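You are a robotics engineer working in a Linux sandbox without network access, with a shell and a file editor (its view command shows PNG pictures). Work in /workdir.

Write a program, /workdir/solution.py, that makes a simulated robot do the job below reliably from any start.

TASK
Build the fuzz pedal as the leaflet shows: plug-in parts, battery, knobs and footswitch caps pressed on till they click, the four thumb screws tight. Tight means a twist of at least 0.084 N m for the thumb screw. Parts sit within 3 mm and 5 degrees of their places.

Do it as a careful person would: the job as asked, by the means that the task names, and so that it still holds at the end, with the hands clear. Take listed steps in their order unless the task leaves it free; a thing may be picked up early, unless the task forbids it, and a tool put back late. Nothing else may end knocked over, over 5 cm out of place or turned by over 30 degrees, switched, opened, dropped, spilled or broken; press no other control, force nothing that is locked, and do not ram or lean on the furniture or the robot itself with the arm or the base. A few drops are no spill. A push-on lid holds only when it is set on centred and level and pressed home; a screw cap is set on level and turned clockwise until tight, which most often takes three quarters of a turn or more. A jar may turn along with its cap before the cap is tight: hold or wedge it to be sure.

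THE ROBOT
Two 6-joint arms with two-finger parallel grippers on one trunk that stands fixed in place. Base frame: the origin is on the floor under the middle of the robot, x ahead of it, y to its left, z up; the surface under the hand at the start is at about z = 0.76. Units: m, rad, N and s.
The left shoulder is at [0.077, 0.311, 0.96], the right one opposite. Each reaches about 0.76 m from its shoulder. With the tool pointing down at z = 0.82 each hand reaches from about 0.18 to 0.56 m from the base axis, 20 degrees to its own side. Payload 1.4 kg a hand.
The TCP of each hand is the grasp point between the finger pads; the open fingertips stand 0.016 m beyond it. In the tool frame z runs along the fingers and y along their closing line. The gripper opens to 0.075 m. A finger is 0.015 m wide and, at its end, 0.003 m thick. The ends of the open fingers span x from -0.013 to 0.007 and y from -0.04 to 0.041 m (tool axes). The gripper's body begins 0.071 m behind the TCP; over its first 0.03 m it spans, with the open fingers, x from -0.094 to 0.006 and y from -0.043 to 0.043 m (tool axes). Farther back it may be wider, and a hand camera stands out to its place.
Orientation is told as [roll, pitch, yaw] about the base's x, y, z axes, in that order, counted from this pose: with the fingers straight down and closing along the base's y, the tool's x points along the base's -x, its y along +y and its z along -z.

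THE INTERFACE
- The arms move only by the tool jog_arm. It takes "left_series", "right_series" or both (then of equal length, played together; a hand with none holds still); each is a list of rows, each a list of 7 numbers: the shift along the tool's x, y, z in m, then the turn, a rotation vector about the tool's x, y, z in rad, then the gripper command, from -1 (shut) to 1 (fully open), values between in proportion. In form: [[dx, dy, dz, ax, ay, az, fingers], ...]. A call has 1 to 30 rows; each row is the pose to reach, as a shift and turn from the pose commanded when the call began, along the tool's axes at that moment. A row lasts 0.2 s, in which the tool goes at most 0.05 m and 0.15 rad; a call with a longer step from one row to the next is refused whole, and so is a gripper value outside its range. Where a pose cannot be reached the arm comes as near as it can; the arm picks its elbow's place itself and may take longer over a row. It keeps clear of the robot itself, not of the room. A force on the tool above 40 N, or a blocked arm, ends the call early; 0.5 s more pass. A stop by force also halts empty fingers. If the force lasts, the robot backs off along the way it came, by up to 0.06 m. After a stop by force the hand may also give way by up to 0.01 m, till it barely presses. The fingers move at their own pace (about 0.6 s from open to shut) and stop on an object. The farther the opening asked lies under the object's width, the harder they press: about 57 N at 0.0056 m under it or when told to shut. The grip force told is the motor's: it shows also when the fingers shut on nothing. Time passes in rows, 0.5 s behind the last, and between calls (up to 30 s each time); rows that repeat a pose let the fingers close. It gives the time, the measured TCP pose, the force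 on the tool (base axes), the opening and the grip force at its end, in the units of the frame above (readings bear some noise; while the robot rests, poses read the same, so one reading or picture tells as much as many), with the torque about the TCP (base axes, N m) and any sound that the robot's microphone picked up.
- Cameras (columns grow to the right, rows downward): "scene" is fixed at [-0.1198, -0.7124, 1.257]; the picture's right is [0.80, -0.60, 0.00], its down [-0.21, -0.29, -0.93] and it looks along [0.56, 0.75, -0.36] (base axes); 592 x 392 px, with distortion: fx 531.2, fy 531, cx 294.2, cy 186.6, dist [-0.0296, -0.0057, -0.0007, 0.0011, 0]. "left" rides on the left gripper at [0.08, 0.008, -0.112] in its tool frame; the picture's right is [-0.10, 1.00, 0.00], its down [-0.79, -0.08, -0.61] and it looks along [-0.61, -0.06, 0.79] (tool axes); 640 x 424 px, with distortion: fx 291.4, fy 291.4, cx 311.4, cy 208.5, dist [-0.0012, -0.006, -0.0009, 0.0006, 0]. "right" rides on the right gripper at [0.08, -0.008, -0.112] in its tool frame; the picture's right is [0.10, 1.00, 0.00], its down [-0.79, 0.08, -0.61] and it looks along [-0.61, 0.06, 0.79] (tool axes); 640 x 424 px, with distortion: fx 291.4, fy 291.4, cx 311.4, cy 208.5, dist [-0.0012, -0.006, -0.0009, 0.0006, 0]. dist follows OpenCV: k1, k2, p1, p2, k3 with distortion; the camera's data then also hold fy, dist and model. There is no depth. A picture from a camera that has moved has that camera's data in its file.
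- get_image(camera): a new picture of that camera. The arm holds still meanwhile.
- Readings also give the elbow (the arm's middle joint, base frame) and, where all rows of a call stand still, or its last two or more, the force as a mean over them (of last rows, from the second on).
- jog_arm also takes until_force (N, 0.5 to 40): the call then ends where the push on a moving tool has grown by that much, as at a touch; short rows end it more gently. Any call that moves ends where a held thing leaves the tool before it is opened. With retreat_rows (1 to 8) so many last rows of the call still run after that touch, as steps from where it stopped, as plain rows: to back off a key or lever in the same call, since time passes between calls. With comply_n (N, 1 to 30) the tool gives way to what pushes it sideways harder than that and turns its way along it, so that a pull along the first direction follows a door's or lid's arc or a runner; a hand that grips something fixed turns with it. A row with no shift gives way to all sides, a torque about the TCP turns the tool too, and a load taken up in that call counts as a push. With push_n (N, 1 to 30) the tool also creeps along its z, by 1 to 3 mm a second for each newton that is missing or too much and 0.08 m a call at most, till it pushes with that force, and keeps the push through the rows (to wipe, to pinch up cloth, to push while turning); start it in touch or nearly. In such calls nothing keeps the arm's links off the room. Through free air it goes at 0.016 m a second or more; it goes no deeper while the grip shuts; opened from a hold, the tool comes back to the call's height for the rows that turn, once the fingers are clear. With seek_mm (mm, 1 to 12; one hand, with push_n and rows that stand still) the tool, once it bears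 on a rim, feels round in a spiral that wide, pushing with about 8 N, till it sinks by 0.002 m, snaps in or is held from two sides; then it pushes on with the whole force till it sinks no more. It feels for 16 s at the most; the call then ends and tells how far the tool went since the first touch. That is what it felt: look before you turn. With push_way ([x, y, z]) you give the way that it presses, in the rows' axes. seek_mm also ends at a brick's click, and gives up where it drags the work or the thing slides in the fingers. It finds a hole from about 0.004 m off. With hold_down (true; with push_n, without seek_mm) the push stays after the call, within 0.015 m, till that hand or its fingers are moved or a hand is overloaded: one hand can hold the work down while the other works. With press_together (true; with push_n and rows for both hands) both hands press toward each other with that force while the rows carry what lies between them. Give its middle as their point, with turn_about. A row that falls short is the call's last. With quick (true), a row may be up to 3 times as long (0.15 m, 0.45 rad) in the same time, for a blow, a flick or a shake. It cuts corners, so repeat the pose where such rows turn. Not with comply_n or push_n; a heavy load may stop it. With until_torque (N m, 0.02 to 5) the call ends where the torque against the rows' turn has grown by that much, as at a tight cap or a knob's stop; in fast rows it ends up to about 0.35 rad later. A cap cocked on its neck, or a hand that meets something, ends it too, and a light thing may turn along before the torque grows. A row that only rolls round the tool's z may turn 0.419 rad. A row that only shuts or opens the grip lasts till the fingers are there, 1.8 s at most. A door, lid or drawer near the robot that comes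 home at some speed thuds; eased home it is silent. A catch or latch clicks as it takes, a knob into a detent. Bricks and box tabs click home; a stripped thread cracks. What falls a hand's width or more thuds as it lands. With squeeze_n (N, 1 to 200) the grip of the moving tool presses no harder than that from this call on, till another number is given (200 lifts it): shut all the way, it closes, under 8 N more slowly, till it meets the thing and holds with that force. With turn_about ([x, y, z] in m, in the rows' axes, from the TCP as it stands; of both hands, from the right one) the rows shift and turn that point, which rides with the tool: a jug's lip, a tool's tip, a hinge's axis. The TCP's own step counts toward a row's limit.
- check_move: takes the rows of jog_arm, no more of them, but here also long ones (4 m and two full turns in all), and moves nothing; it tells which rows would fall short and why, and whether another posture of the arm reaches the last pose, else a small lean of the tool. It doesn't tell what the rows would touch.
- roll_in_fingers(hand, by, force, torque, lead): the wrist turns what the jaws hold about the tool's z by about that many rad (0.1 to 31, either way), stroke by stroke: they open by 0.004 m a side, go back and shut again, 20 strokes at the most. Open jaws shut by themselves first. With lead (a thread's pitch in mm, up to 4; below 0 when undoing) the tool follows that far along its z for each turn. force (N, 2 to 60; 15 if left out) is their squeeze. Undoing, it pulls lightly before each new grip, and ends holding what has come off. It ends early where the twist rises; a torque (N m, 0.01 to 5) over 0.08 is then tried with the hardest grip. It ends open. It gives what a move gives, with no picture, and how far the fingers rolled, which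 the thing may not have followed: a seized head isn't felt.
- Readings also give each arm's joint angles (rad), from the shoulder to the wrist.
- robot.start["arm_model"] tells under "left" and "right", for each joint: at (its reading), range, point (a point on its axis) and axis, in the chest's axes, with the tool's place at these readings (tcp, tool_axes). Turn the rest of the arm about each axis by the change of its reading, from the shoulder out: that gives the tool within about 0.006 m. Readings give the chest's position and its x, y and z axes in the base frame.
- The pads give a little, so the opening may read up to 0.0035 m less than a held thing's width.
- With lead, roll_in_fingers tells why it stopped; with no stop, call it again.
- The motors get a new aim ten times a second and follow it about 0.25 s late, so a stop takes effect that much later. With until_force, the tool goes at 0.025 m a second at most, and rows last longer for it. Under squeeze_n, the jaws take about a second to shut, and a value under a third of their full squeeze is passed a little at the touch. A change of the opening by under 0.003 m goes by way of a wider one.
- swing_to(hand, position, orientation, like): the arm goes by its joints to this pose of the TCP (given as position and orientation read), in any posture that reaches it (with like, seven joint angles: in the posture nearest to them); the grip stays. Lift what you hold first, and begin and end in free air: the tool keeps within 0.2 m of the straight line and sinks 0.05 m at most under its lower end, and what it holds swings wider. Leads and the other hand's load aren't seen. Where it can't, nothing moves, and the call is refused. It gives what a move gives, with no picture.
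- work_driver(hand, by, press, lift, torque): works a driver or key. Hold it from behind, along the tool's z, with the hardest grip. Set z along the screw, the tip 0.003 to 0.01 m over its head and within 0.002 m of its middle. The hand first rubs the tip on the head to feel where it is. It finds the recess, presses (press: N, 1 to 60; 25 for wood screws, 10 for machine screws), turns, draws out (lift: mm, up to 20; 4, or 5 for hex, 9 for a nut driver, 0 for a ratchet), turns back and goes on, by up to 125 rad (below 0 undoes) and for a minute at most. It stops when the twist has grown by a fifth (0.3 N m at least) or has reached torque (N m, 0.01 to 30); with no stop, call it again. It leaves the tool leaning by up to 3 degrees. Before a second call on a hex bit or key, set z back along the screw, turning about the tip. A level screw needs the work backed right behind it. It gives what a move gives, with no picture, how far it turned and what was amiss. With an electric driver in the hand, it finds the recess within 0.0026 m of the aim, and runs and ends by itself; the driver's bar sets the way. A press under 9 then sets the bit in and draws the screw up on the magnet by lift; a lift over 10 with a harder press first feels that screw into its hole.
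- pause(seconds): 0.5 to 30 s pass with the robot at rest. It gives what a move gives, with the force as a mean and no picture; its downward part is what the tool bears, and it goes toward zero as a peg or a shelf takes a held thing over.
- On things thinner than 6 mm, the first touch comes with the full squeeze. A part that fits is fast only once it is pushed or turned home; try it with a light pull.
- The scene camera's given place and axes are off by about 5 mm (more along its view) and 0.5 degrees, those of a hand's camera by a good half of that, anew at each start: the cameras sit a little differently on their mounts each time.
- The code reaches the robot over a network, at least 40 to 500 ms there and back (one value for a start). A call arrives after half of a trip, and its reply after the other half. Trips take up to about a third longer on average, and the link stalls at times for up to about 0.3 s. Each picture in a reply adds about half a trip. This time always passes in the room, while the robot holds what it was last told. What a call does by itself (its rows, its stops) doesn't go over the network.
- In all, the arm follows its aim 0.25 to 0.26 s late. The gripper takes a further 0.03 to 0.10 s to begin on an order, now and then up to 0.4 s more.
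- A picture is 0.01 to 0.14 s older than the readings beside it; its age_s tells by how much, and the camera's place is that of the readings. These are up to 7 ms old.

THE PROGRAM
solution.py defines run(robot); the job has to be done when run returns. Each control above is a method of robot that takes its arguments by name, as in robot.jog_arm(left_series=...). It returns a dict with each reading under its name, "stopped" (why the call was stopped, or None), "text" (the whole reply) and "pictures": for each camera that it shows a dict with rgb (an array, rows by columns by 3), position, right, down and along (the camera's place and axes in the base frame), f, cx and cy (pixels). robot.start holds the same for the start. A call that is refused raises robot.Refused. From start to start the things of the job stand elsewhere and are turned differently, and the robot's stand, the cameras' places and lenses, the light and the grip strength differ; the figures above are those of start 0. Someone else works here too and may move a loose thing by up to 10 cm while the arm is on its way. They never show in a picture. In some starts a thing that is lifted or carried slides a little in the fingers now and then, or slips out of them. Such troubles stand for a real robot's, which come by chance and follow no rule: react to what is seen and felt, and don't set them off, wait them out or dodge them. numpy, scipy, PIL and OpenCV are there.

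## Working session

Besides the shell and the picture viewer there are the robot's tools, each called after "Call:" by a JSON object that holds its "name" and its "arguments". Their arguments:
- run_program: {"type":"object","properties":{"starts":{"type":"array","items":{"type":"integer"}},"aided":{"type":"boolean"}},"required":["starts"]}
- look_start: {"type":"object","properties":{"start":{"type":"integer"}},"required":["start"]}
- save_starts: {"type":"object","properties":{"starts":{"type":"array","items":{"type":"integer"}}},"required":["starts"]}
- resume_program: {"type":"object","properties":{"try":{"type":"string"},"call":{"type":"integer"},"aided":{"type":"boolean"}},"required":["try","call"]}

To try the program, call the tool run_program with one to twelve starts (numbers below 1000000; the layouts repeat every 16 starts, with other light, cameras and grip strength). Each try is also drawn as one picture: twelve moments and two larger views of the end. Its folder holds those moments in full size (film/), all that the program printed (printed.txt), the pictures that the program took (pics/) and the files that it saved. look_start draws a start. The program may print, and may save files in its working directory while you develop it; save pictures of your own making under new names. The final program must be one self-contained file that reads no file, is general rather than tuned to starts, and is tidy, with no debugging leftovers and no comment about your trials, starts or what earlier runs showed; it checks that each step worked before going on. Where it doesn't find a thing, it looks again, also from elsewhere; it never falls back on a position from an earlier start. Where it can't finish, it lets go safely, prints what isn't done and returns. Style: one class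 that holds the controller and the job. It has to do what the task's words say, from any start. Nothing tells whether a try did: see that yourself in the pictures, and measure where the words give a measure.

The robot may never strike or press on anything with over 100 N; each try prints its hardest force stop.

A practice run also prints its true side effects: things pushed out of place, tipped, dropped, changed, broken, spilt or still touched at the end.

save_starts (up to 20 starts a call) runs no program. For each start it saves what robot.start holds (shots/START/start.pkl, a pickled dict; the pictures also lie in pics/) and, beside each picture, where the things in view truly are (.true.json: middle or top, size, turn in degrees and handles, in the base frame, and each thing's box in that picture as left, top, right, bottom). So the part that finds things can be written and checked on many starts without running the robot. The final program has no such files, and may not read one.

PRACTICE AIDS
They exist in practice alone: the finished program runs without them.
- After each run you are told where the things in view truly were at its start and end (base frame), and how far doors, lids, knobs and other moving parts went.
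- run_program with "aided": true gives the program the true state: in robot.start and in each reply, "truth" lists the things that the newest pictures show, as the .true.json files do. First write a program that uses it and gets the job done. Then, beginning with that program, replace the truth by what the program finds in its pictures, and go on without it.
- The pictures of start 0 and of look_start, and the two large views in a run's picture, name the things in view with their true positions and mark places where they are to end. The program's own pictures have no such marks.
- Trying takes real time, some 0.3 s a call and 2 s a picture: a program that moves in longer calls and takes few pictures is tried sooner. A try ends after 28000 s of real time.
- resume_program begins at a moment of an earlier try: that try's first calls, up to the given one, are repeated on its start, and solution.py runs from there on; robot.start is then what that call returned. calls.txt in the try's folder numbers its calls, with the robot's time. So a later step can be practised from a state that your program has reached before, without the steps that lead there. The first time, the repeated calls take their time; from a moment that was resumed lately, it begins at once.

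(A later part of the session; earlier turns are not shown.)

```bash
cd /workdir; cat runs/019_start2/log.txt | cut -c1-220 | sed -n 1,150p
```

```text
   2 outline board True [618.85 169.45 789.78] yaw -2.2 tilt 0.0
  16 outline parts tray True [573.36 174.56 785.4 ] yaw 0.1 tilt 0.0
  16 cand battery 76 s0.65 c0.60 [547.8 228.4 785.4] t1 [76, 74, 74]
  16 cand relay 63 s0.77 c0.66 [549.8 126.4 786.9] t2 [63, 62, 62]
  16 cand capacitor 26 s0.52 c0.64 [566.0 86.5 786.5] t1 [25, 25, 23]
  16 cand capacitor 25 s0.48 c0.65 [620.4 102.5 784.8] t0 [25, 19, 19]
  16 cand chip 6 s0.45 c0.59 [655.4 261.0 784.8] t0 [6, 6, 6]
  16 cand transistor 27 s0.58 c0.65 [499.3 242.8 787.5] t1 [17, 17, 15]
  16 cand transistor 17 s0.60 c0.34 [500.0 141.1 787.1] t4 [17, 8, 8]
  18 outline enclosure True [575.77 -24.36 760.9 ] yaw 0.1 tilt 0.0
  23 tour enclosure s0.72 n344 u2.0 ; enclosure s0.66 n377 u2.9 [576.07 -24.75 759.24] yaw 0.1 tilt 0.1
  23 plan enclosure direct contact [-25.3 71.0 30.7] w 3.0 lean 22 23
  34 gripped 2.4 pre: enclosure s0.72 n413 u2.9 calls 11
  43 outline enclosure True [357.62  22.31 759.88] yaw 0.4 tilt 0.0
  48 tour enclosure s0.74 n334 u3.6 ; enclosure s0.61 n367 u3.5 [359.25  20.58 759.14] yaw 0.4 tilt 0.1
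  48 CK prepared
  48 ===== board 0 cpu 30
  50 plan board direct contact [22.3 0.0 8.5] w 11.4 lean 38 37
  60 gripped 10.7 pre: board s0.61 n500 u4.2 calls 10
  62 lifted 10.7 board s0.62 n462 u0.9 [26.1 0.0 4.5]
  64  aim enclosure s0.58 n267 u3.4 board s0.64 n461 u0.4 [-3.5 -0.0 16.5][0.1 0.5 -0.1]
  70  lined 6 [0.3 -0.3 11.7][0.1 -0.0 -0.3]
  71  aim enclosure s0.59 n256 u4.8 board s0.63 n462 u0.3 [0.9 -0.6 12.2][0.4 -0.1 -0.1]
  79  lined 8 [0.9 -1.2 10.0][-0.5 -0.5 0.3]
  80   down [0.3 -0.6 8.9][-0.3 -0.3 0.3] [-3.3 1.9 3.1]
  81   push 3 [-2.2 1.1 7.8][-0.0 0.3 0.1] [0.7 -1.5 0.5]
  82   push 1 [-2.0 0.8 7.9][-0.1 0.3 0.1] [0.5 -1.9 0.6]
  83   down [-3.3 2.2 10.7][0.3 0.6 0.1] [0.0 0.5 -3.1]
  84  aim enclosure s0.66 n256 u3.7 board s0.63 n461 u0.4 [-2.8 2.1 11.1][0.4 0.7 0.3]
  92  lined 8 [0.2 0.6 9.6][-0.1 -0.2 0.3]
  93   down [-0.2 0.4 4.2][0.1 0.0 0.1] [-1.0 -0.2 0.7]
  93 ENTERED board
  94   down [0.0 -0.3 0.6][-0.0 0.0 0.0] [-0.9 0.1 3.5]
 103 sits True [-0.2 0.2 0.2][0.3 -1.1 -0.0] board s0.66 n464 u1.4 ; board s0.60 n389 u2.1
 103 CK board
 107 outline panel True [ 596.12 -216.19  789.93] yaw -0.5 tilt 0.0
 121 outline panel tray False 
 121 outline panel tray False 
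 121 outline panel tray False 
 121 outline panel tray True [ 550.42 -219.37  783.48] yaw -0.6 tilt 0.0
 121 cand cap 64 s0.84 c0.94 [507.0 -255.6 783.8] t0 [64, 53, 53]
 121 cand cap 53 s0.76 c0.95 [507.4 -183.4 784.6] t0 [53, 38, 25]
 121 cand knob 49 s0.75 c0.71 [507.8 -147.1 784.6] t1 [49, 45, 42]
 121 cand knob 45 s0.73 c0.65 [507.6 -219.5 784.0] t1 [42, 38, 31]
 121 cand knob 38 s0.74 c0.45 [507.0 -291.8 783.5] t0 [31, 15, 15]
 121 cand screw 50 s0.67 c0.72 [467.7 -292.0 784.1] t1 [50, 42, 42]
 121 cand screw 42 s0.61 c0.72 [468.7 -146.8 785.0] t0 [42, 42, 41]
 121 cand screw 42 s0.68 c0.70 [467.8 -243.5 784.5] t2 [41, 36, 36]
 121 cand screw 36 s0.65 c0.63 [468.4 -195.2 784.7] t1 [36, 18, 15]
 123 outline enclosure True [339.11  26.37 759.74] yaw -0.1 tilt 0.1
 128 tour enclosure s0.79 n241 u3.7 ; enclosure s0.47 n357 u3.5 [340.41  28.38 759.27] yaw -0.2 tilt 0.1
 128 plan enclosure direct contact [-57.5 -0.0 29.0] w 3.0 lean 0 0
 133 gripped 2.7 pre: enclosure s0.55 n279 u4.6 calls 5
 141 outline enclosure True [355.5  -83.13 759.14] yaw 1.0 tilt 0.0
 146 tour enclosure s0.79 n234 u3.1 ; enclosure s0.61 n340 u5.4 [356.57 -82.24 760.8 ] yaw 1.1 tilt 0.1
 146 CK right
 146 ===== panel 0 cpu 52
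 148 plan panel direct contact [0.0 0.0 13.9] w 59.4 lean 23 22
 154 gripped 59.1 pre: panel s0.66 n313 u5.0 calls 6
 156 lifted 59.1 panel s0.65 n274 u0.6 [9.1 -0.1 21.0]
 158  aim enclosure s0.68 n86 u2.4 panel s0.72 n273 u0.5 [-4.0 -1.3 25.0][-0.5 1.0 0.2]
 166  lined 8 [0.7 0.2 19.6][-0.0 -0.1 0.0]
 167  aim enclosure s0.73 n82 u3.5 panel s0.72 n273 u0.1 [1.0 0.2 19.8][-0.0 -0.2 0.1]
 174  lined 7 [-1.6 -1.1 18.7][-0.3 0.5 -0.1]
 175   down [-2.0 -1.4 11.6][-0.3 0.4 -0.1] [-0.2 0.4 -0.3]
 175 ENTERED panel
 176   down [-2.0 -1.6 4.9][-0.3 0.4 -0.1] [-1.5 0.0 7.2]
 185 sits False [-1.3 -2.8 5.6][-0.4 0.4 -0.2] panel s0.66 n234 u5.6 ; panel s0.65 n290 u4.7
Setback: the panel does not lie flat in its place.
 191 plan panel direct contact [-0.0 0.0 14.2] w 59.4 lean 1 0
 198 gripped 59.2 pre: panel s0.66 n284 u12.0 calls 7
 200 lifted 59.2 panel s0.73 n250 u0.8 [-2.4 0.2 22.9]
 202  aim enclosure s0.81 n84 u1.9 panel s0.73 n251 u0.2 [-0.2 -0.9 26.1][-0.2 0.2 -0.0]
 210  lined 8 [0.6 0.5 20.2][0.2 -0.1 0.1]
 211  aim enclosure s0.80 n84 u1.1 panel s0.72 n251 u0.1 [0.7 0.4 20.3][0.3 -0.1 0.1]
 216  lined 5 [-0.3 -0.1 18.1][0.2 0.1 0.0]
 217 ENTERED panel
 218   down [-0.4 0.4 0.7][0.0 0.2 0.1] [-0.8 -0.5 3.0]
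 227 sits True [-0.1 -0.8 1.1][0.6 -1.0 0.1] panel s0.66 n237 u4.8 ; panel s0.67 n291 u3.8
 227 CK panel
 227 ===== screw 1 cpu 57
 233 cand screw 30 s0.58 c0.67 [467.9 -292.2 785.1] t2 [29, 29, 28]
 233 plan screw direct contact [0.0 0.0 16.2] w 12.6 lean 2 1
 246 gripped 11.3 pre: screw s0.76 n41 u1.3 calls 13
 248 lifted 11.2 screw unseen [-0.2 -0.0 29.3]
 250  aim panel s0.64 n124 u4.4 screw unseen [-2.7 0.2 20.1][-0.1 0.5 -0.1]
 257  lined 7 [0.0 0.2 13.2][-0.0 -0.2 3.2]
 258  aim panel s0.65 n105 u4.0 screw unseen [0.2 0.2 13.0][-0.1 -0.2 3.2]
 263  lined 5 [0.1 -0.2 11.6][-0.4 0.2 -5.0]
 264   down [0.3 0.3 5.3][-0.0 0.2 -0.1] [-0.7 -1.0 2.6]
 264 ENTERED screw
 265   push 5 [0.5 0.3 5.2][-0.0 0.2 0.0] [0.2 0.0 3.5]
 266   push 1 [0.1 0.1 5.3][-0.0 0.3 0.0] [-2.1 -1.4 -1.4]
 268 ROLL {'by': 6, 'force': 15, 'torque': 0.13, 'lead': 0.7} [-1.2 -3.3 0.5][0.2 0.8 -111.1] [3.3 0.7 0.4] 11.9 J6 2.05 t 579.5 | fingers rolled: 1.623 | strokes: 5 | stopped: the arm has no room for the strokes | {'sto
 270 ROLL {'by': 20, 'force': 15, 'torque': 0.13, 'lead': 0.7} [-0.2 -3.9 -2.3][0.4 0.1 -90.8] [3.6 1.7 -0.6] 11.9 J6 1.68 t 604.3 | fingers rolled: 0.262 | strokes: 3 | stopped: the arm has no room for the strokes | {'s
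 272 ROLL {'by': 20, 'force': 15, 'torque': 0.13, 'lead': 0.7} [-0.9 -1.2 -4.0][0.9 1.0 -99.8] [1.8 0.8 0.3] 12.0 J6 1.84 t 634.8 | fingers rolled: 0.262 | strokes: 3 | stopped: the arm has no room for the strokes | {'st
 274 ROLL {'by': 20, 'force': 15, 'torque': 0.13, 'lead': 0.7} [0.8 -0.4 -5.5][1.2 1.0 -97.6] [-0.1 -0.5 0.9] 11.8 J6 1.81 t 659.7 | fingers rolled: 0.244 | strokes: 3 | stopped: the arm has no room for the strokes | {'s
 284 sits False [1.8 1.0 3.5][-0.8 -4.8 -98.4] screw s0.45 n34 u4.4 ; screw s0.70 n38 u15.1
 284 CK screw
 284 ===== screw 2 cpu 61
 290 cand screw 33 s0.64 c0.72 [468.0 -243.1 786.6] t4 [33, 33, 32]
 290 plan screw direct contact [0.0 0.0 16.2] w 12.6 lean 4 0
 297 gripped 11.2 pre: screw s0.80 n40 u2.2 calls 7
 299 lifted 11.2 screw unseen [-0.5 -0.0 27.9]
 301  aim panel s0.66 n267 u4.6 screw unseen [-2.1 -0.3 19.3][-0.2 0.7 0.1]
 306  lined 5 [-0.2 -0.0 13.5][-0.2 0.1 -0.2]
 307  aim panel s0.64 n272 u2.8 screw unseen [0.0 0.4 13.7][-0.1 0.0 -0.1]
 312  lined 5 [-0.0 0.3 11.4][-0.1 0.1 0.2]
 313   down [-0.3 0.1 7.0][-0.1 -0.0 -0.0] [2.9 1.2 0.5]
 314   !! None the right tool went since the first touch: [-0.0001, 0.0001, -0.0004]
 314 SEEK [0.1 1.2 2.3][0.6 -0.8 -0.5] [4.1 1.5 8.8]
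 316   push 5 [-0.3 0.7 2.9][0.5 -0.8 -0.6] [1.9 1.5 4.4]
 317   push 1 [-0.5 0.9 3.4][0.6 -0.7 -0.6] [0.5 0.1 0.2]
 319 ROLL {'by': 6, 'force': 15, 'torque': 0.13, 'lead': 0.7} [-0.0 -2.5 -1.8][0.0 0.2 -54.5] [3.5 1.6 1.3] 11.4 J6 2.05 t 785.2 | fingers rolled: 0.576 | strokes: 4 | stopped: the arm has no room for the strokes | {'sto
 321 ROLL {'by': 20, 'force': 15, 'torque': 0.13, 'lead': 0.7} [1.4 -4.7 -1.6][0.4 0.3 -55.2] [1.9 1.8 -0.3] 11.4 J6 2.05 t 807.9 | fingers rolled: 0.052 | strokes: 3 | stopped: the arm has no room for the strokes | {'st
 323 ROLL {'by': 20, 'force': 15, 'torque': 0.13, 'lead': 0.7} [1.2 -5.7 -1.6][0.9 0.7 -55.5] [3.2 2.0 -0.4] 11.3 J6 2.05 t 830.9 | fingers rolled: 0.052 | strokes: 3 | stopped: the arm has no room for the strokes | {'st
 325 ROLL {'by': 20, 'force': 15, 'torque': 0.13, 'lead': 0.7} [1.7 -8.2 -2.1][0.9 0.8 -55.6] [3.4 2.4 0.1] 11.1 J6 2.05 t 854.5 | fingers rolled: 0.052 | strokes: 3 | stopped: the arm has no room for the strokes | {'sto
 336 sits True [0.3 -1.6 -1.1][-4.9 2.2 -56.3] screw s0.92 n26 u7.1 ; screw s0.39 n28 u2.2
 336 CK screw
 336 ===== screw 3 cpu 66
 343 cand screw 33 s0.63 c0.71 [469.1 -194.0 785.9] t2 [33, 31, 14]
 343 plan screw direct contact [0.0 0.0 16.2] w 12.6 lean 2 0
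 355 gripped 11.3 pre: screw s0.51 n41 u1.1 calls 12
 357 lifted 11.3 screw unseen [2.4 0.0 30.8]
 359  aim panel s0.63 n256 u2.4 screw unseen [-1.4 -0.9 20.3][-0.2 0.6 0.0]
 361  lined 2 [0.2 0.1 13.4][0.2 0.1 1.1]
 362  aim panel s0.63 n250 u1.9 screw unseen [0.1 0.1 13.3][0.2 0.2 1.1]
 369  lined 7 [0.3 0.5 11.6][0.6 0.5 4.0]
 370   down [-0.7 -0.3 6.2][0.1 0.1 0.3] [-0.1 -0.7 0.6]
 370 ENTERED screw
 371   push 5 [-0.7 0.2 3.4][0.2 0.1 0.4] [-1.3 -1.4 1.9]
 372   push 1 [-0.7 0.1 3.4][0.2 0.1 0.4] [0.8 -0.3 0.3]
 374 ROLL {'by': 6, 'force': 15, 'torque': 0.13, 'lead': 0.7} [0.8 -1.0 -6.8][-0.1 3.6 -161.4] [2.6 1.1 -0.3] 11.7 J6 2.05 t 974.4 | fingers rolled: 2.496 | strokes: 5 | stopped: the arm has no room for the strokes | {'s
 376 ROLL {'by': 20, 'force': 15, 'torque': 0.13, 'lead': 0.7} [-0.6 -2.0 -5.5][0.3 3.9 -160.2] [2.0 0.0 1.1] 11.6 J6 2.03 t 998.5 | fingers rolled: 0.052 | strokes: 3 | stopped: the arm has no room for the strokes | {'s
 378 ROLL {'by': 20, 'force': 15, 'torque': 0.13, 'lead': 0.7} [-0.0 -2.8 -4.8][-0.6 3.9 -160.4] [0.9 -0.5 1.6] 11.6 J6 2.03 t 1021.9 | fingers rolled: 0.052 | strokes: 3 | stopped: the arm has no room for the strokes | 
 380 ROLL {'by': 20, 'force': 15, 'torque': 0.13, 'lead': 0.7} [0.6 -3.6 -4.8][1.2 3.3 -140.8] [2.6 0.9 -0.2] 11.7 J6 1.67 t 1047.3 | fingers rolled: 0.262 | strokes: 3 | stopped: the arm has no room for the strokes | {'
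 390 sits False [-0.7 -1.1 -2.4][-0.7 6.1 -140.8] screw s0.32 n26 u4.6 ; screw s0.55 n26 u2.9
 390 CK screw
 390 ===== screw 4 cpu 71
 397 cand screw 33 s0.62 c0.75 [468.4 -145.4 786.5] t2 [33, 31, 10]
 397 plan screw direct contact [0.0 0.0 16.2] w 12.6 lean 2 1
 402 gripped 11.5 pre: screw s0.59 n40 u0.4 calls 5
 404 lifted 11.5 screw unseen [-0.2 -0.0 28.6]
 406  aim panel s0.64 n145 u4.5 screw unseen [-0.7 -1.0 20.5][-0.1 0.3 -0.4]
 407  lined 1 [-0.1 -0.0 13.6][0.0 0.3 0.1]
 408  aim panel s0.64 n145 u3.3 screw unseen [-0.1 -0.0 13.5][0.0 0.4 0.1]
 415  lined 7 [-0.6 -0.6 9.8][-0.3 0.6 0.4]
 416   down [0.8 -0.1 7.4][0.1 -0.1 -0.2] [0.9 1.1 0.3]
 417   !! None the right tool went since the first touch: [0.0, 0.0001, -0.0003]
 417 SEEK [2.1 -0.6 3.4][0.1 -2.2 -0.7] [0.3 2.6 7.9]
```

```bash
cd /workdir; for s in 0 3 9 10; do echo "--- $s"; grep -E "=====|plan |Setback|GIVE|ENTERED|PRESS_HOME|NOT THERE|!! [^N]" runs/019_start$s/log.txt | cut -c1-170; done
```

```text
--- 0
  23 plan enclosure direct contact [-25.1 71.0 30.0] w 3.0 lean 22 23
  50 ===== board 0 cpu 31
  52 plan board direct contact [22.3 0.0 8.5] w 11.4 lean 38 37
  79 ENTERED board
  89 ===== capacitor 1 cpu 33
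  96 plan capacitor direct contact [0.0 0.0 13.9] w 10.6 lean 22 23
 128 ENTERED capacitor
 131 ===== capacitor 2 cpu 37
 139 plan capacitor direct contact [0.0 0.0 13.9] w 10.6 lean 22 23
 162 ENTERED capacitor
 165 ===== chip 3 cpu 41
 173 plan chip REST [370.   200.   761.69] yaw -108.0 tilt 70.0 contact [-2.2 0.0 8.4] w 19.7 lean 21 20
 193 plan chip direct contact [-0.5 0.0 10.4] w 19.7 lean 16 53
Setback: the board is not where it was.
 226 plan chip direct contact [0.0 0.0 10.4] w 10.7 lean 2 0
 250 ENTERED chip
 253 ===== relay 4 cpu 50
 260 plan relay direct contact [0.3 -0.0 14.6] w 19.7 lean 38 37
 294 ENTERED relay
 297 ===== transistor 5 cpu 53
 306 plan transistor direct contact [0.0 0.0 12.0] w 9.5 lean 1 0
 333 ENTERED transistor
 336 ===== transistor 6 cpu 58
 344 plan transistor direct contact [0.0 0.0 12.0] w 9.5 lean 1 8
Setback: the fingers did not close on the transistor.
 366 NOT THERE
 379 plan transistor direct contact [0.0 0.0 12.0] w 9.5 lean 1 0
 405 ENTERED transistor
 408 ===== battery 7 cpu 73
 417 plan battery direct contact [-0.3 0.0 14.9] w 48.6 lean 19 7
 440 ENTERED battery
--- 3
  23 plan enclosure direct contact [-25.1 71.0 30.0] w 3.0 lean 22 23
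  43 ===== board 0 cpu 31
  45 plan board direct contact [22.3 0.0 8.5] w 11.4 lean 37 37
  69 ENTERED board
  79 ===== capacitor 1 cpu 33
  85 plan capacitor REST [370.   200.   763.18] yaw 72.0 tilt 90.0 contact [0.0 0.0 12.4] w 10.6 lean 1 0
 110 plan capacitor REST [370.   200.   763.81] yaw 0.0 tilt 90.0 contact [0.0 0.0 11.3] w 10.6 lean 3 0
 131 plan capacitor REST [370.   200.   763.72] yaw 0.0 tilt 90.0 contact [0.0 0.0 11.3] w 10.6 lean 2 0
 154 plan capacitor REST [370.   200.   763.57] yaw 0.0 tilt 90.0 contact [0.0 0.0 11.3] w 10.6 lean 0 0
Setback: the capacitor does not come to lie well.
 191 NOT THERE
 203 plan capacitor REST [370.   200.   763.05] yaw 0.0 tilt 90.0 contact [0.0 0.0 11.3] w 10.6 lean 3 0
 228 plan capacitor REST [370.   200.   763.17] yaw 0.0 tilt 90.0 contact [0.0 0.0 11.3] w 10.6 lean 2 0
 251 plan capacitor REST [370.   200.   763.26] yaw 0.0 tilt 90.0 contact [0.0 0.0 11.3] w 10.6 lean 2 0
 275 plan capacitor REST [370.   200.   763.21] yaw 0.0 tilt 90.0 contact [0.0 0.0 11.3] w 10.6 lean 1 0
Setback: the capacitor does not come to lie well.
 298 GIVE UP the capacitor does not come to lie well
 300 ===== capacitor 2 cpu 78
 307 plan capacitor direct contact [0.0 0.0 13.9] w 10.6 lean 21 22
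 337 ENTERED capacitor
 340 ===== chip 3 cpu 82
 349 plan chip direct contact [-0.0 -0.9 10.3] w 10.7 lean 30 30
 372 ENTERED chip
 375 ===== relay 4 cpu 85
 382 plan relay direct contact [0.2 -0.0 14.6] w 19.7 lean 30 30
 415 ENTERED relay
 418 ===== transistor 5 cpu 87
 427 plan transistor direct contact [0.0 0.0 11.8] w 9.5 lean 6 7
 455 ENTERED transistor
 458 ===== transistor 6 cpu 93
 466 plan transistor direct contact [0.0 0.0 12.0] w 9.5 lean 13 15
 505 ENTERED transistor
 508 ===== battery 7 cpu 100
 516 plan battery direct contact [-0.6 0.0 14.1] w 48.6 lean 13 15
 544 ENTERED battery
--- 9
  23 plan enclosure direct contact [-25.1 71.0 30.0] w 3.0 lean 22 23
  43 ===== board 0 cpu 30
  45 plan board direct contact [22.3 0.0 8.5] w 11.4 lean 38 37
  69 ENTERED board
  79 ===== capacitor 1 cpu 32
  86 plan capacitor direct contact [0.0 0.0 13.9] w 10.6 lean 1 0
 110 ENTERED capacitor
 113 ===== capacitor 2 cpu 38
 121 plan capacitor direct contact [0.0 0.0 14.2] w 10.6 lean 23 22
 147 ENTERED capacitor
 150 ===== chip 3 cpu 43
 157 plan chip direct contact [-0.0 -0.9 10.3] w 10.7 lean 30 30
 184 ENTERED chip
 187 ===== relay 4 cpu 46
 195 NOT THERE
 208 plan relay direct contact [0.0 0.0 16.3] w 10.7 lean 5 8
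 235 ENTERED relay
 238 ===== transistor 5 cpu 51
 245 plan transistor REST [370.   200.   763.12] yaw 72.0 tilt 90.0 contact [0.0 0.0 7.7] w 9.5 lean 6 8
 268 plan transistor direct contact [0.0 0.0 11.8] w 9.5 lean 7 7
 274   !! stopped in row 1 (left hand): the force on the tool passed its limit at 40 N (the readings are from after the stop); the commanded pose is now the measured one 
Setback: the fingers did not close on the transistor.
 291 plan transistor direct contact [0.0 0.0 12.0] w 9.5 lean 1 1
Setback: the fingers did not close on the transistor.
 300 GIVE UP the fingers did not close on the transistor
 302 ===== transistor 6 cpu 72
 310 plan transistor direct contact [0.0 0.0 12.2] w 9.5 lean 15 14
 331 ENTERED transistor
 334 ===== battery 7 cpu 76
 341 plan battery direct contact [-0.2 0.0 14.1] w 48.6 lean 6 7
 373 ENTERED battery
--- 10
  23 plan enclosure direct contact [-25.3 71.0 30.2] w 3.0 lean 22 23
  53 ===== board 0 cpu 29
  55 plan board direct contact [22.3 0.0 8.5] w 11.4 lean 38 37
  79 ENTERED board
  89 ===== capacitor 1 cpu 31
  95 plan capacitor direct contact [0.0 0.0 13.9] w 10.6 lean 0 1
 121 ENTERED capacitor
 124 ===== capacitor 2 cpu 38
 132 plan capacitor direct contact [0.0 0.0 14.7] w 10.6 lean 39 38
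 157 ENTERED capacitor
 160 ===== chip 3 cpu 41
 168 plan chip REST [370.   200.   760.69] yaw 0.0 tilt 70.0 contact [-2.3 0.0 9.1] w 19.7 lean 29 28
 195 plan chip direct contact [-0.5 0.0 10.4] w 19.7 lean 19 52
Setback: the board is not where it was.
 302 plan board direct contact [21.5 0.0 9.6] w 11.4 lean 20 15
Setback: the board is not where it was.
 321 plan board direct contact [20.8 0.0 10.1] w 11.4 lean 14 15
Setback: the board is not where it was.
Setback: the board is not where it was.
 324 GIVE UP the board is not where it was
 326 ===== relay 4 cpu 58
 333 plan relay REST [320.   280.   765.09] yaw 0.0 tilt 90.0 contact [0.0 2.9 7.4] w 10.7 lean 16 15
 362 plan relay REST [320.   280.   755.31] yaw 15.0 tilt 0.0 contact [0.0 1.1 15.9] w 10.7 lean 38 52
 386 plan relay direct contact [-0.1 0.0 14.4] w 19.7 lean 3 5
Setback: the board is not where it was.
 445 plan board direct contact [21.5 0.0 9.6] w 11.4 lean 11 15
Setback: the board is not where it was.
 463 plan board direct contact [21.5 0.0 9.6] w 11.4 lean 12 15
Setback: the board is not where it was.
Setback: the board is not where it was.
 466 GIVE UP the board is not where it was
 468 ===== transistor 5 cpu 80
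 476 NOT THERE
 489 NOT THERE
 502 NOT THERE
 533 NOT THERE
 540 NOT THERE
 577 NOT THERE
Setback: the transistor lies where it cannot be gripped.
Setback: the board lies where it cannot be gripped.
Setback: the board lies where it cannot be gripped.
Setback: the board lies where it cannot be gripped.
 615 GIVE UP the board lies where it cannot be gripped
 617 ===== transistor 6 cpu 131
 623 plan transistor REST [300.   170.   754.95] yaw 0.0 tilt 0.0 contact [0.0 0.0 9.8] w 9.5 lean 27 30
 646 plan transistor REST [300.   170.   754.73] yaw 0.0 tilt 0.0 contact [0.0 0.0 9.8] w 9.5 lean 1 0
 670 plan transistor REST [300.   170.   754.61] yaw 0.0 tilt 0.0 contact [0.0 0.0 9.8] w 9.5 lean 4 0
 694 plan transistor REST [300.   170.   754.51] yaw 0.0 tilt 0.0 contact [0.0 0.0 9.8] w 9.5 lean 1 0
Setback: the transistor does not come to lie well.
Setback: the board lies where it cannot be gripped.
Setback: the board lies where it cannot be gripped.
Setback: the board lies where it cannot be gripped.
 734 GIVE UP the board lies where it cannot be gripped
 736 ===== battery 7 cpu 180
 743 plan battery direct contact [-1.1 0.0 15.8] w 48.6 lean 15 14
 804 ENTERED battery
```

```bash
cd /workdir; grep -h "gripped [0-9]" runs/01[89]*/log.txt | awk '{print $5,$6,$7,$8}' | sort | awk '{a[$1]=a[$1]" "$2"/"$3} END{for(k in a) print k, a[k]}'; sed -n '/ 336 =====/,/ 379 plan/p' runs/019_start0/log.txt | cut -c1-200; ls runs/019_start0 | grep -v -E "^p0|^ck"; cat dev/t14.py
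```

```text
enclosure  s0.55/n279 s0.55/n441 s0.67/n412 s0.67/n426 s0.67/n444 s0.68/n412 s0.68/n422 s0.68/n424 s0.68/n446 s0.69/n419 s0.69/n426 s0.71/n415 s0.72/n413 s0.73/n458 s0.79/n275
battery  s0.64/n93 s0.65/n93 s0.69/n93 s0.69/n94 s0.69/n94 s0.70/n93 s0.70/n93 s0.70/n93 s0.71/n92 s0.71/n93 s0.72/n92 s0.72/n94 s0.73/n92 s0.73/n93 s0.73/n93 s0.73/n94 s0.74/n92 s0.79/n93 s0.81/n93
cap  s0.73/n39 s0.74/n40 s0.78/n39 s0.79/n39
transistor  s0.24/n39 s0.30/n44 s0.31/n49 s0.31/n50 s0.32/n44 s0.33/n44 s0.34/n44 s0.34/n45 s0.39/n44 s0.41/n48 s0.42/n45 s0.43/n45 s0.43/n45 s0.44/n44 s0.44/n45 s0.45/n39 s0.45/n44 s0.46/n44 s0.46/n44 s0.46/n44 s0.46/n45 s0.46/n47 s0.47/n44 s0.47/n45 s0.48/n44 s0.49/n43 s0.50/n44 s0.50/n44 s0.50/n45 s0.50/n45 s0.51/n39 s0.51/n45 s0.52/n39 s0.52/n44 s0.52/n45 s0.53/n44 s0.53/n44 s0.54/n43 s0.55/n39 s0.56/n42 s0.56/n43 s0.56/n44 s0.56/n44 s0.57/n42 s0.57/n44 s0.59/n43 s0.59/n44 s0.59/n45 s0.60/n38 s0.60/n43 s0.61/n39 s0.62/n43 s0.63/n35 s0.64/n34 s0.65/n34 s0.65/n36 s0.66/n39 s0.74/n43
relay  s0.59/n71 s0.62/n71 s0.62/n71 s0.63/n71 s0.64/n71 s0.64/n71 s0.66/n55 s0.66/n59 s0.66/n71 s0.68/n59 s0.68/n59 s0.69/n59 s0.69/n59 s0.69/n59 s0.69/n59 s0.69/n71 s0.70/n55 s0.70/n55 s0.70/n55 s0.70/n59 s0.70/n59 s0.71/n58 s0.71/n59 s0.71/n59 s0.72/n55 s0.72/n55 s0.72/n58 s0.73/n59 s0.75/n43 s0.75/n55 s0.75/n55 s0.75/n55 s0.76/n50 s0.76/n55 s0.76/n59 s0.77/n55 s0.78/n55 s0.78/n55 s0.78/n55 s0.79/n55 s0.81/n55 s0.81/n55 s0.83/n55 s0.83/n55 s0.85/n49 s0.85/n55 s0.91/n48
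capacitor  s0.37/n49 s0.37/n49 s0.46/n44 s0.50/n47 s0.51/n44 s0.51/n59 s0.51/n59 s0.52/n50 s0.52/n59 s0.52/n59 s0.52/n59 s0.53/n39 s0.53/n49 s0.53/n59 s0.55/n50 s0.55/n59 s0.56/n46 s0.61/n47 s0.61/n47 s0.63/n41 s0.63/n41 s0.67/n43 s0.72/n41 s0.75/n42 s0.77/n42 s0.79/n41 s0.79/n42 s0.81/n37 s0.81/n42 s0.82/n41 s0.86/n39 s0.86/n42 s0.86/n42 s0.86/n42 s0.87/n39 s0.87/n42 s0.92/n42 s0.93/n43
board  s0.59/n437 s0.59/n497 s0.60/n497 s0.61/n500 s0.61/n500 s0.62/n499 s0.62/n499 s0.62/n500 s0.62/n500 s0.62/n500 s0.62/n501 s0.63/n500 s0.66/n496 s0.70/n500
panel  s0.66/n284 s0.66/n313 s0.68/n305
chip  s0.32/n44 s0.39/n53 s0.42/n50 s0.43/n45 s0.45/n44 s0.46/n44 s0.46/n44 s0.46/n44 s0.50/n44 s0.50/n63 s0.52/n49 s0.55/n47 s0.56/n44 s0.57/n44 s0.57/n44 s0.57/n44 s0.57/n48 s0.57/n49 s0.58/n58 s0.61/n47 s0.62/n44 s0.62/n44 s0.62/n50 s0.63/n46 s0.63/n47 s0.64/n46 s0.64/n47 s0.65/n37 s0.68/n50 s0.69/n49 s0.72/n49 s0.81/n38
knob  s0.80/n39 s0.81/n39 s0.82/n39 s0.84/n28 s0.86/n28 s0.91/n28
screw  s0.51/n41 s0.52/n38 s0.59/n40 s0.68/n42 s0.71/n35 s0.72/n37 s0.76/n41 s0.80/n40
 336 ===== transistor 6 cpu 58
 344 cand transistor 11 s0.38 c0.32 [492.5 255.2 782.3] t8 [11, 11, 11]
 344 plan transistor direct contact [0.0 0.0 12.0] w 9.5 lean 1 8
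Setback: the fingers did not close on the transistor.
 360 sits True [-0.4 0.2 -0.2][0.1 -0.3 0.2] board s0.61 n301 u0.9 ; board s0.56 n375 u0.6
 366 cand transistor 7 s0.27 c0.31 [492.8 256.4 781.7] t1 [7, 5, 5]
 366 NOT THERE
 372 cand transistor 8 s0.27 c0.39 [555.8 218.0 782.6] t1 [8, 8, 7]
 379 cand transistor 13 s0.43 c0.35 [557.1 217.6 782.5] t1 [13, 13, 10]
 379 plan transistor direct contact [0.0 0.0 12.0] w 9.5 lean 1 0
calls.pkl
calls.txt
film
film.png
log.txt
pics
printed.txt
solution.py
from runner import *
import t9
b=thaw('/workdir/cache/1left.pkl'); t9.reshape(b); h=b.left; box=b.T['enclosure']; b.put(box,b.table,frame((0.56,-0.02,b.table.pose[2,3])),doubt(1,1,1,1))
for n in HANDLES: t0=time.time(); print(n,len(grips_for(n).widths),f'{time.time()-t0:.1f}',end='; ')
def sh(n,t,places):
    t0=time.time(); g=b.plan(h,t,places); T=t.pose@g.tool; P=g.place@g.tool
    print(n,g.direct,'w',g.width,'contact',g.contact*1000,'pick',(joints_for(h.arm,T)/DEG).round(),'lean',np.arccos(-T[2,2])/DEG,'place',(joints_for(h.arm,P)/DEG).round(),ps(g.place),f'{time.time()-t0:.1f}s')
goal=frame((0.33,-0.045,box.pose[2,3])); sh('box',box,[goal]); b.put(box,b.table,goal,doubt(1,1,1,1))
bd=b.T['board']; seat=goal@frame((0.019,0,0.0103)); sh('board',bd,[seat]); P=bd.pose; b.put(bd,b.table,P@frame(rotation=about_z(np.pi)),doubt(1,1,1,1)); sh('board180',bd,[seat]); b.put(bd,b.table,seat,doubt(1,1,1,1))
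z=b.T['parts tray'].pose[2,3]
for n,xy,R,dz in (('capacitor',(0.63,0.1),np.eye(3),0),('capacitor',(0.55,0.2),about_z(1)@about_y(np.pi/2),0.0053),('transistor',(0.53,0.22),about_z(2.5)@about_y(np.pi/2),0.0048),('chip',(0.6,0.25),about_z(1),0),('chip',(0.55,0.13),about_z(1)@about_y(1.22),0.0035),('relay',(0.55,0.13),about_z(1)@turn((np.pi/2,0,0)),0.0099)):
    t=b.add(n); b.put(t,b.table,frame((*xy,z+dz),R),doubt(1,1,1,1)); rnd=n in('capacitor','transistor')
    sh(n,t,[seat@frame((0.0007,0.031*rnd,0),about_z(a*DEG)) for a in range(0,360,15 if rnd else 180)])
    t0=time.time(); print('   views',[ (np.linalg.norm((v@h.mount)[:3,3]-t.pose[:3,3])*1000).round() for v in b.viewpoints(h,t,3)],time.time()-t0); t.pose=None
```

```bash
cd /workdir; cat > dev/t21.py <<'E'
from rp import *
import tr
def go(b): b.install(b.left,b.inner[6])
ims=[]
for stop in (344,366,379):
    b=upto('019_start0',336,stop,go)
    t=b.inner[6].thing
    pose=tr.S.fits[0].pose
    for v in b.views[-3:]:
        c=project(v,apply(pose,t.shape.middle)); box=np.r_[c-36,c+36].astype(int)
        ims.append(overlay(b,v,[],scale=3,box=box)); 
    for v in b.views[-3:-1]:
        c=project(v,apply(pose,t.shape.middle)); box=np.r_[c-36,c+36].astype(int)
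        ims.append(overlay(b,v,[b.left.tray],scale=3,box=box,extra=[(t.shape,pose)]))
tile(ims,5,'/workdir/v/t21.png')
E
cd dev; git --version; cp -r ../src /tmp/src_now; python3 - <<'E'
import subprocess
print(subprocess.run('diff -r /workdir/src /workdir/src_bak_020 | head -60',shell=True,capture_output=True,text=True).stdout)
E
python3 t21.py 2>&1 | tail
```

```text
diff -r /workdir/src/c_kit.py /workdir/src_bak_020/c_kit.py
47c47
<     return make_shape(tray_parts() + [part for y in (-72, -24, 24, 72) for part in cylinder(-86.3, y, 4.8, 0, 9.6)])
---
>     return make_shape(tray_parts() + [part for y in (-72, -24, 24, 72) for part in cylinder(-79.5, y, 4.8, 0, 9.6)])
diff -r /workdir/src/e_find.py /workdir/src_bak_020/e_find.py
130c130
<     def find_outline(self, thing, views, middle, half, yaws):
---
>     def find_outline(self, thing, view, middle, half, yaws):
133c133
<         rows = self.dependence(views[-1], level[:3, 3]) - self.dependence(self.table, level[:3, 3])
---
>         rows = self.dependence(view, level[:3, 3]) - self.dependence(self.table, level[:3, 3])
137,141c137,140
<         rough = len(views) == 1 and (plate or spreads[2] > 4 * MM)
<         xs, ys = (np.arange(-each, each + MM, (5 if len(views) == 1 else 3) * MM) for each in half)
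<         zs = (-0.025, 0, 0.025) if rough else (0,) if len(views) == 1 else np.linspace(-2, 2, 7) * spreads[2]
<         steps = np.array([(x, y, z, 0, 0, 0) for x in xs for y in ys for z in zs])
<         picture = self.free_tints(views[-1], thing) if plate else None
---
>         rough = plate or spreads[2] > 4 * MM
>         xs, ys = (np.arange(-each, each + MM, 5 * MM) for each in half)
>         steps = np.array([(x, y, z, 0, 0, 0) for x in xs for y in ys for z in ((-0.025, 0, 0.025) if rough else (0,))])
>         picture = self.free_tints(view, thing) if plate else None
144,152c143,150
<             pose, scores = level @ frame(rotation=about_z(yaw)), np.zeros(len(steps))
<             for view in views:
<                 marks = seen_marks(view, thing.shape, pose, [], bold=True, margin=-200)
<                 if len(marks.index):
<                     scores += edge_agreement(marks, pose[:3, 3], steps, 6 if rough else 3).sum(1)
<                     for share, worth in ((0.85, 1), (1.2, -1)) * plate:
<                         pixels = project(view, apply(pose, thing.shape.points[marks.index[::3]] * share) + steps[:, None, :3])
<                         scores += sample(picture.any_tint, pixels).sum(1) * worth * 2
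<             rated += [(scores[index], nudged(pose, steps[index])) for index in np.argsort(-scores)[:2]]
---
>             pose = level @ frame(rotation=about_z(yaw))
>             marks = seen_marks(view, thing.shape, pose, [], bold=True, margin=-200)
>             if len(marks.index):
>                 scores = edge_agreement(marks, pose[:3, 3], steps, 6 if rough else 3).sum(1)
>                 for share, worth in ((0.85, 1), (1.2, -1)) * plate:
>                     pixels = project(view, apply(pose, thing.shape.points[marks.index[::3]] * share) + steps[:, None, :3])
>                     scores += sample(picture.any_tint, pixels).sum(1) * worth * 2
>                 rated += [(scores[index], nudged(pose, steps[index])) for index in np.argsort(-scores)[:2]]
154c152
<         fits = [match([(view, self.blockers(view, thing, pose[:3, 3])) for view in views], thing.shape, pose, covariance)
---
>         fits = [match([(view, self.blockers(view, thing, pose[:3, 3]))], thing.shape, pose, covariance)
156,157c154,155
<         fit = max(fits, key=lambda each: each.merit)
<         if fit.count < 60 or fit.support < least_support(thing) + (-0.06 if plate else 0.03):
---
>         fit = max(fits, key=lambda each: each.merit, default=None)
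>         if fit is None or fit.count < 60 or fit.support < least_support(thing) + (-0.06 if plate else 0.03):
163c161
<         self.take_in(views[-1], thing, fit)
---
>         self.take_in(view, thing, fit)
diff -r /workdir/src/h_job.py /workdir/src_bak_020/h_job.py
11,12c11,12

 366 NOT THERE
 344 cand transistor 11 s0.38 c0.32 [492.5 255.2 782.3] t8 [11, 11, 11]
 344 plan transistor direct contact [0.0 0.0 12.0] w 9.5 lean 1 8
Setback: the fingers did not close on the transistor.
 360 sits True [-0.4 0.2 -0.2][0.1 -0.3 0.2] board s0.61 n301 u0.9 ; board s0.56 n375 u0.6
 366 cand transistor 7 s0.27 c0.31 [492.8 256.4 781.7] t1 [7, 5, 5]
 366 NOT THERE
 372 cand transistor 8 s0.27 c0.39 [555.8 218.0 782.6] t1 [8, 8, 7]
 379 cand transistor 13 s0.43 c0.35 [557.1 217.6 782.5] t1 [13, 13, 10]
 379 plan transistor direct contact [0.0 0.0 12.0] w 9.5 lean 1 0bash: git: command not found
```

View /workdir/v/t21.png

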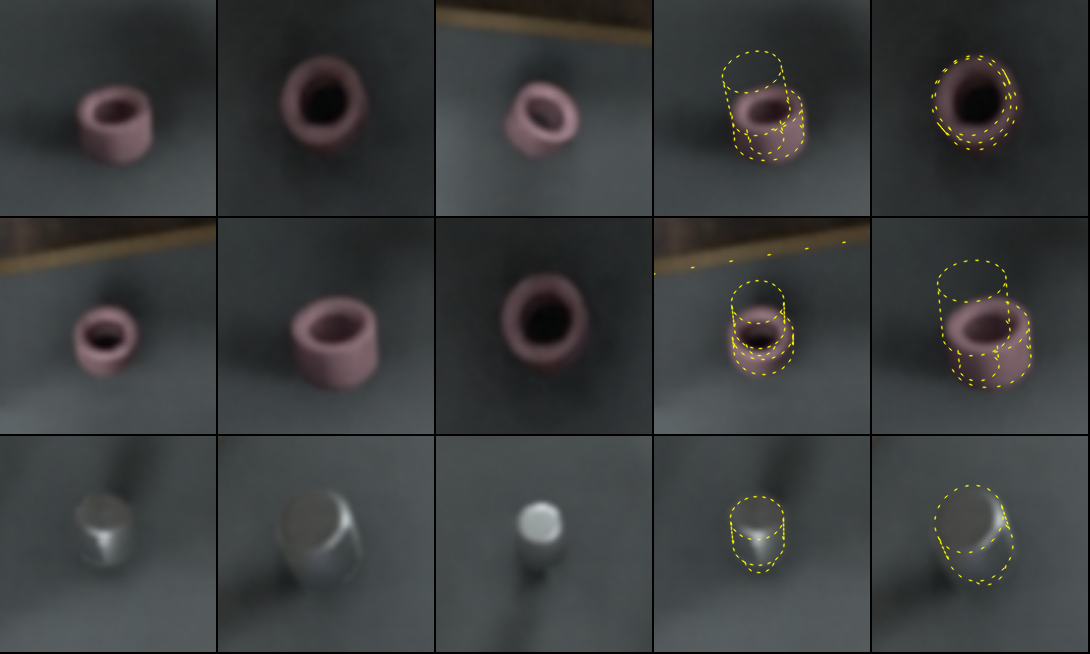

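View /workdir/runs/019_start2/film.png

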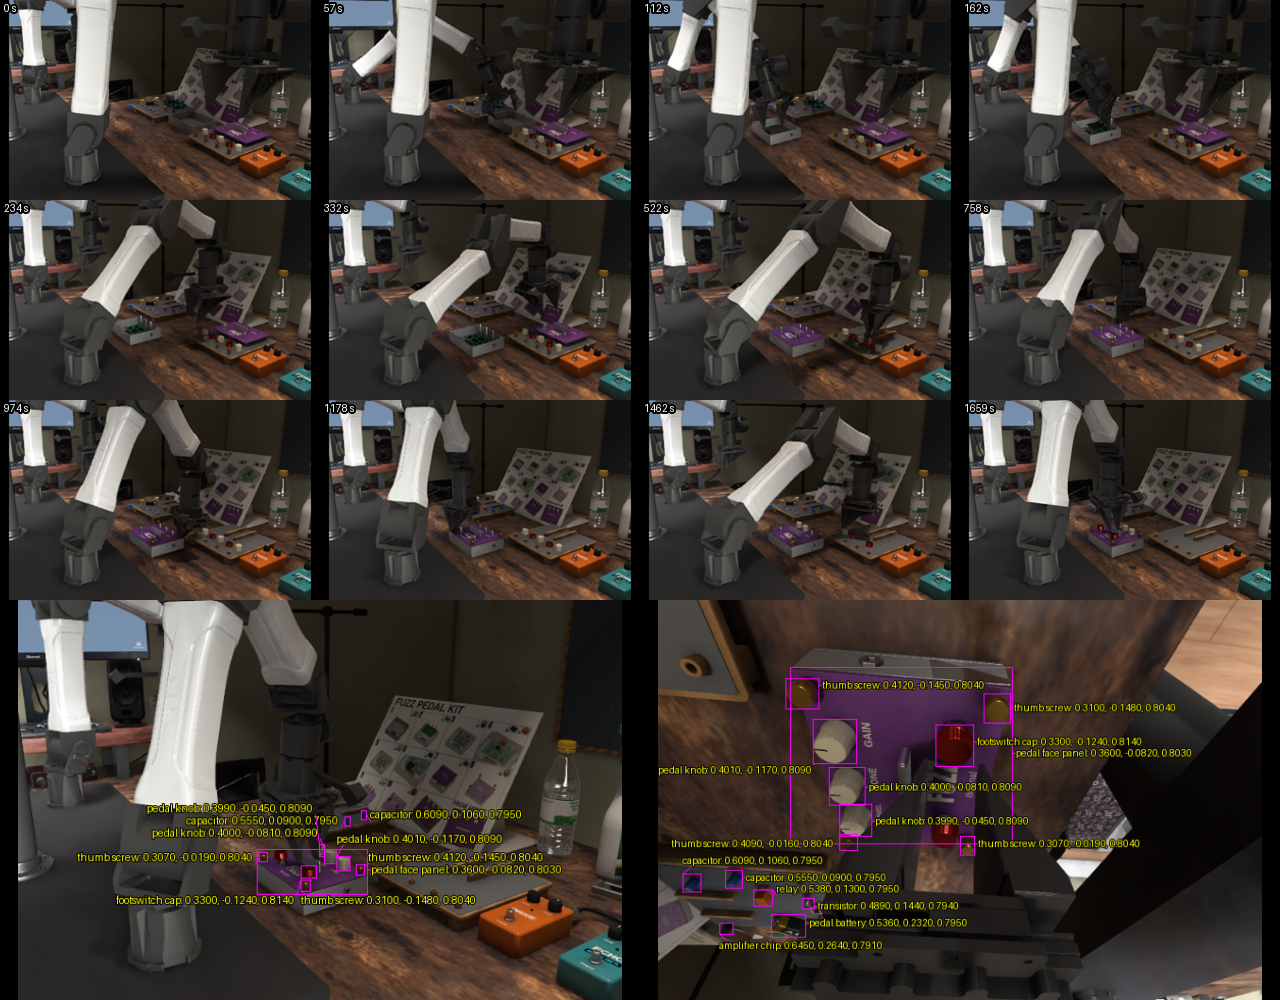

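```bash
cd /workdir; python3 - <<'E'
import glob,re,collections
R=collections.defaultdict(list)
for f in sorted(glob.glob('runs/01[89]*/log.txt')):
    name=None;n=0;first=None
    for l in open(f):
        m=re.search(r'===== (\w+)',l)
        if m: name=m[1];n=0
        if ' aim ' in l: n+=1
        if 'ENTERED' in l: R[name].append(n-1); n=0
        if 'does not go in' in l: R[name].append('X'); n=0
for k,v in R.items(): print(k,v)
E
sed -n '/ 471 =====/,/ 559 =====/p' runs/019_start2/log.txt | cut -c1-150; sed -n '/===== knob 5/,/===== knob 6/p' runs/019_start5/log.txt | cut -c1-150 | head -60
```

```text
board [4, 3, 1, 1, 1, 1, 1, 1, 2, 1, 1, 5, 1]
battery ['X', 'X', 9, 4, 'X', 'X', 'X', 'X', 10, 3, 'X', 'X', 'X', 'X', 4, 1, 3, 1, 1]
capacitor [2, 2, 2, 1, 2, 2, 1, 1, 1, 1, 1, 1, 1, 1]
chip [1, 1, 1, 1]
relay [3, 1, 1, 1]
transistor [1, 1, 1, 1, 1, 1]
panel [1, 1, 1]
screw [1, 1, 2, 1]
knob [1, 2, 1, 1, 4, 1]
cap [1, 2, 1, 1]
 471 ===== knob 6 cpu 79
 479 cand knob 34 s0.73 c0.46 [507.8 -218.3 785.6] t2 [34, 34, 33]
 479 pointer True 50.2
 479 plan knob direct contact [0.0 0.0 11.1] w 20.4 lean 2 1
 486 gripped 18.1 pre: knob s0.82 n39 u1.7 calls 7
 488 lifted 18.1 knob unseen [-1.4 0.0 20.4]
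 490  aim board unseen knob unseen [0.9 -0.3 24.2][0.1 0.6 0.0]
 493  lined 3 [-0.0 -0.1 16.5][0.5 0.4 0.3]
 494  aim board unseen knob unseen [0.3 -0.0 16.3][0.6 0.7 0.3]
 495  lined 1 [-0.1 0.1 15.1][0.5 0.8 0.2]
 496   down [0.0 -0.9 9.0][0.1 0.1 -0.1] [2.8 1.3 0.8]
 497   down [0.2 -0.7 7.7][0.1 -0.0 -0.1] [2.1 1.0 6.9]
 498   push 7 [0.1 -0.6 7.6][0.2 0.0 -0.1] [0.4 0.7 7.0]
 499   push 10 [0.3 -0.7 7.2][0.1 -0.0 -0.2] [-2.0 -1.0 10.0]
 500   push 13 [-0.2 -0.8 6.0][0.2 -0.0 -0.2] [-2.4 -2.1 11.3]
 501   push 16 [0.1 -0.8 5.9][0.2 -0.1 -0.2] [-1.6 -0.8 15.3]
 502   push 20 [0.1 -0.7 5.1][0.2 -0.1 -0.2] [-0.7 0.1 18.4]
 503   push 24 [0.4 -0.6 4.5][0.3 -0.2 -0.2] [1.4 1.2 23.6]
 504   push 28 [-0.0 -0.8 3.3][0.3 -0.2 -0.2] [-1.4 -0.2 25.6]
 505   push 1 [0.2 -0.7 7.7][0.3 -0.3 -0.2] [0.5 1.3 3.6]
 506   down [1.5 0.3 14.5][0.5 -0.5 -0.2] [0.8 0.7 -1.7]
 507  aim board unseen knob unseen [1.7 0.2 14.3][0.5 -0.4 -0.2]
 508  lined 1 [0.2 -0.1 15.0][0.5 -0.0 -0.1]
 509   down [0.6 -0.4 8.7][0.0 0.0 -0.1] [0.1 0.5 0.6]
 510   down [0.3 -0.5 6.9][0.1 -0.0 -0.1] [-0.6 0.1 7.7]
 511   push 7 [0.2 -0.5 6.9][0.1 0.0 -0.1] [1.0 -0.1 7.0]
 512   push 10 [0.4 -0.6 6.5][0.1 -0.1 -0.0] [0.5 -0.2 9.4]
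 513   push 13 [0.5 -0.3 6.3][0.2 -0.1 -0.0] [-1.7 0.0 10.9]
 514   push 16 [0.6 -0.3 5.6][0.2 -0.2 -0.0] [1.9 1.1 15.8]
 515   push 20 [0.4 -0.4 4.4][0.2 -0.2 -0.0] [-0.7 -0.4 19.4]
 516   push 24 [0.4 -0.4 3.9][0.3 -0.3 -0.0] [1.0 1.2 23.7]
 517   push 28 [0.7 -0.2 3.6][0.4 -0.4 -0.0] [-2.0 -0.5 25.3]
 518   !! None heard: snap
 518   push 1 [1.6 0.2 -2.4][0.3 -0.4 -0.0] [-0.9 -0.5 -1.8]
 518 ENTERED knob
 521 CK knob
 521 ===== knob 7 cpu 82
 529 cand knob 39 s0.74 c0.56 [507.5 -145.5 785.9] t2 [39, 38, 38]
 529 pointer True 2.5
 529 plan knob direct contact [0.0 0.0 11.1] w 20.4 lean 2 1
 537 gripped 18.3 pre: knob s0.81 n39 u3.3 calls 8
 539 lifted 18.3 knob unseen [-1.6 -0.0 19.1]
 541  aim board unseen knob unseen [-0.2 0.2 24.2][-0.3 0.2 -0.1]
 543  lined 2 [-0.2 0.1 17.3][-0.0 0.1 0.1]
 544  aim board unseen knob unseen [-0.1 -0.1 17.5][0.0 0.1 -0.3]
 552  lined 8 [0.3 0.0 14.4][0.3 -0.3 1.7]
 553   down [0.9 -0.6 9.6][-0.1 -0.3 -0.5] [0.3 -0.3 1.1]
 554   down [1.9 -0.2 -0.4][-0.1 -0.3 -0.4] [0.2 0.6 1.6]
 555   !! None heard: snap
 555   push 7 [1.5 -1.0 -2.2][-0.2 -0.4 -0.4] [-1.6 0.3 5.0]
 556   push 1 [1.3 -1.0 -2.1][-0.2 -0.4 -0.4] [-2.8 -0.7 0.4]
 556 ENTERED knob
 559 CK knob
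 559 ===== cap 8 cpu 85
 373 ===== knob 5 cpu 70
 380 cand knob 26 s0.65 c0.58 [495.9 -132.5 782.8] t1 [23, 15, 13]
 380 pointer True 2.6
 380 plan knob direct contact [0.0 0.0 11.8] w 20.4 lean 1 1
 391 gripped 18.0 pre: knob s0.86 n28 u1.6 calls 11
 393 lifted 18.0 knob unseen [-1.8 -0.0 20.9]
 395  aim board unseen knob unseen [-2.0 -0.5 25.4][0.0 0.1 -0.2]
 396  lined 1 [-0.3 -0.0 17.3][-0.1 0.2 -0.0]
 397  aim board unseen knob unseen [1.1 0.5 15.3][-0.2 1.0 -1.2]
 404  lined 7 [0.0 0.0 14.3][-0.3 1.3 -0.9]
 405   down [0.3 -0.3 10.3][-0.0 0.0 -0.2] [2.0 3.0 -0.4]
 406   down [0.8 -0.4 9.3][-0.0 -0.1 -0.2] [-0.8 0.6 7.4]
 407   push 7 [-0.0 0.1 9.1][0.1 0.1 -0.2] [1.2 0.9 5.6]
 408   push 10 [-0.4 0.0 8.8][0.1 0.2 -0.2] [-0.7 -0.8 6.7]
 409   push 13 [-0.6 -0.2 8.1][0.1 0.2 -0.3] [-1.0 0.0 11.1]
 410   push 16 [-1.3 -0.3 7.3][0.1 0.4 -0.3] [-0.3 0.3 14.2]
 411   push 20 [-1.3 0.2 6.9][0.2 0.5 -0.3] [-0.3 0.7 18.2]
 412   !! None heard: snap
 412   push 24 [-5.6 1.3 -6.0][0.6 1.8 -0.2] [-1.6 0.1 17.8]
 413   push 1 [-3.8 1.4 -4.2][0.5 1.3 -0.2] [-1.9 -1.8 0.5]
 413 ENTERED knob
 416 CK knob
 416 ===== knob 6 cpu 74
```

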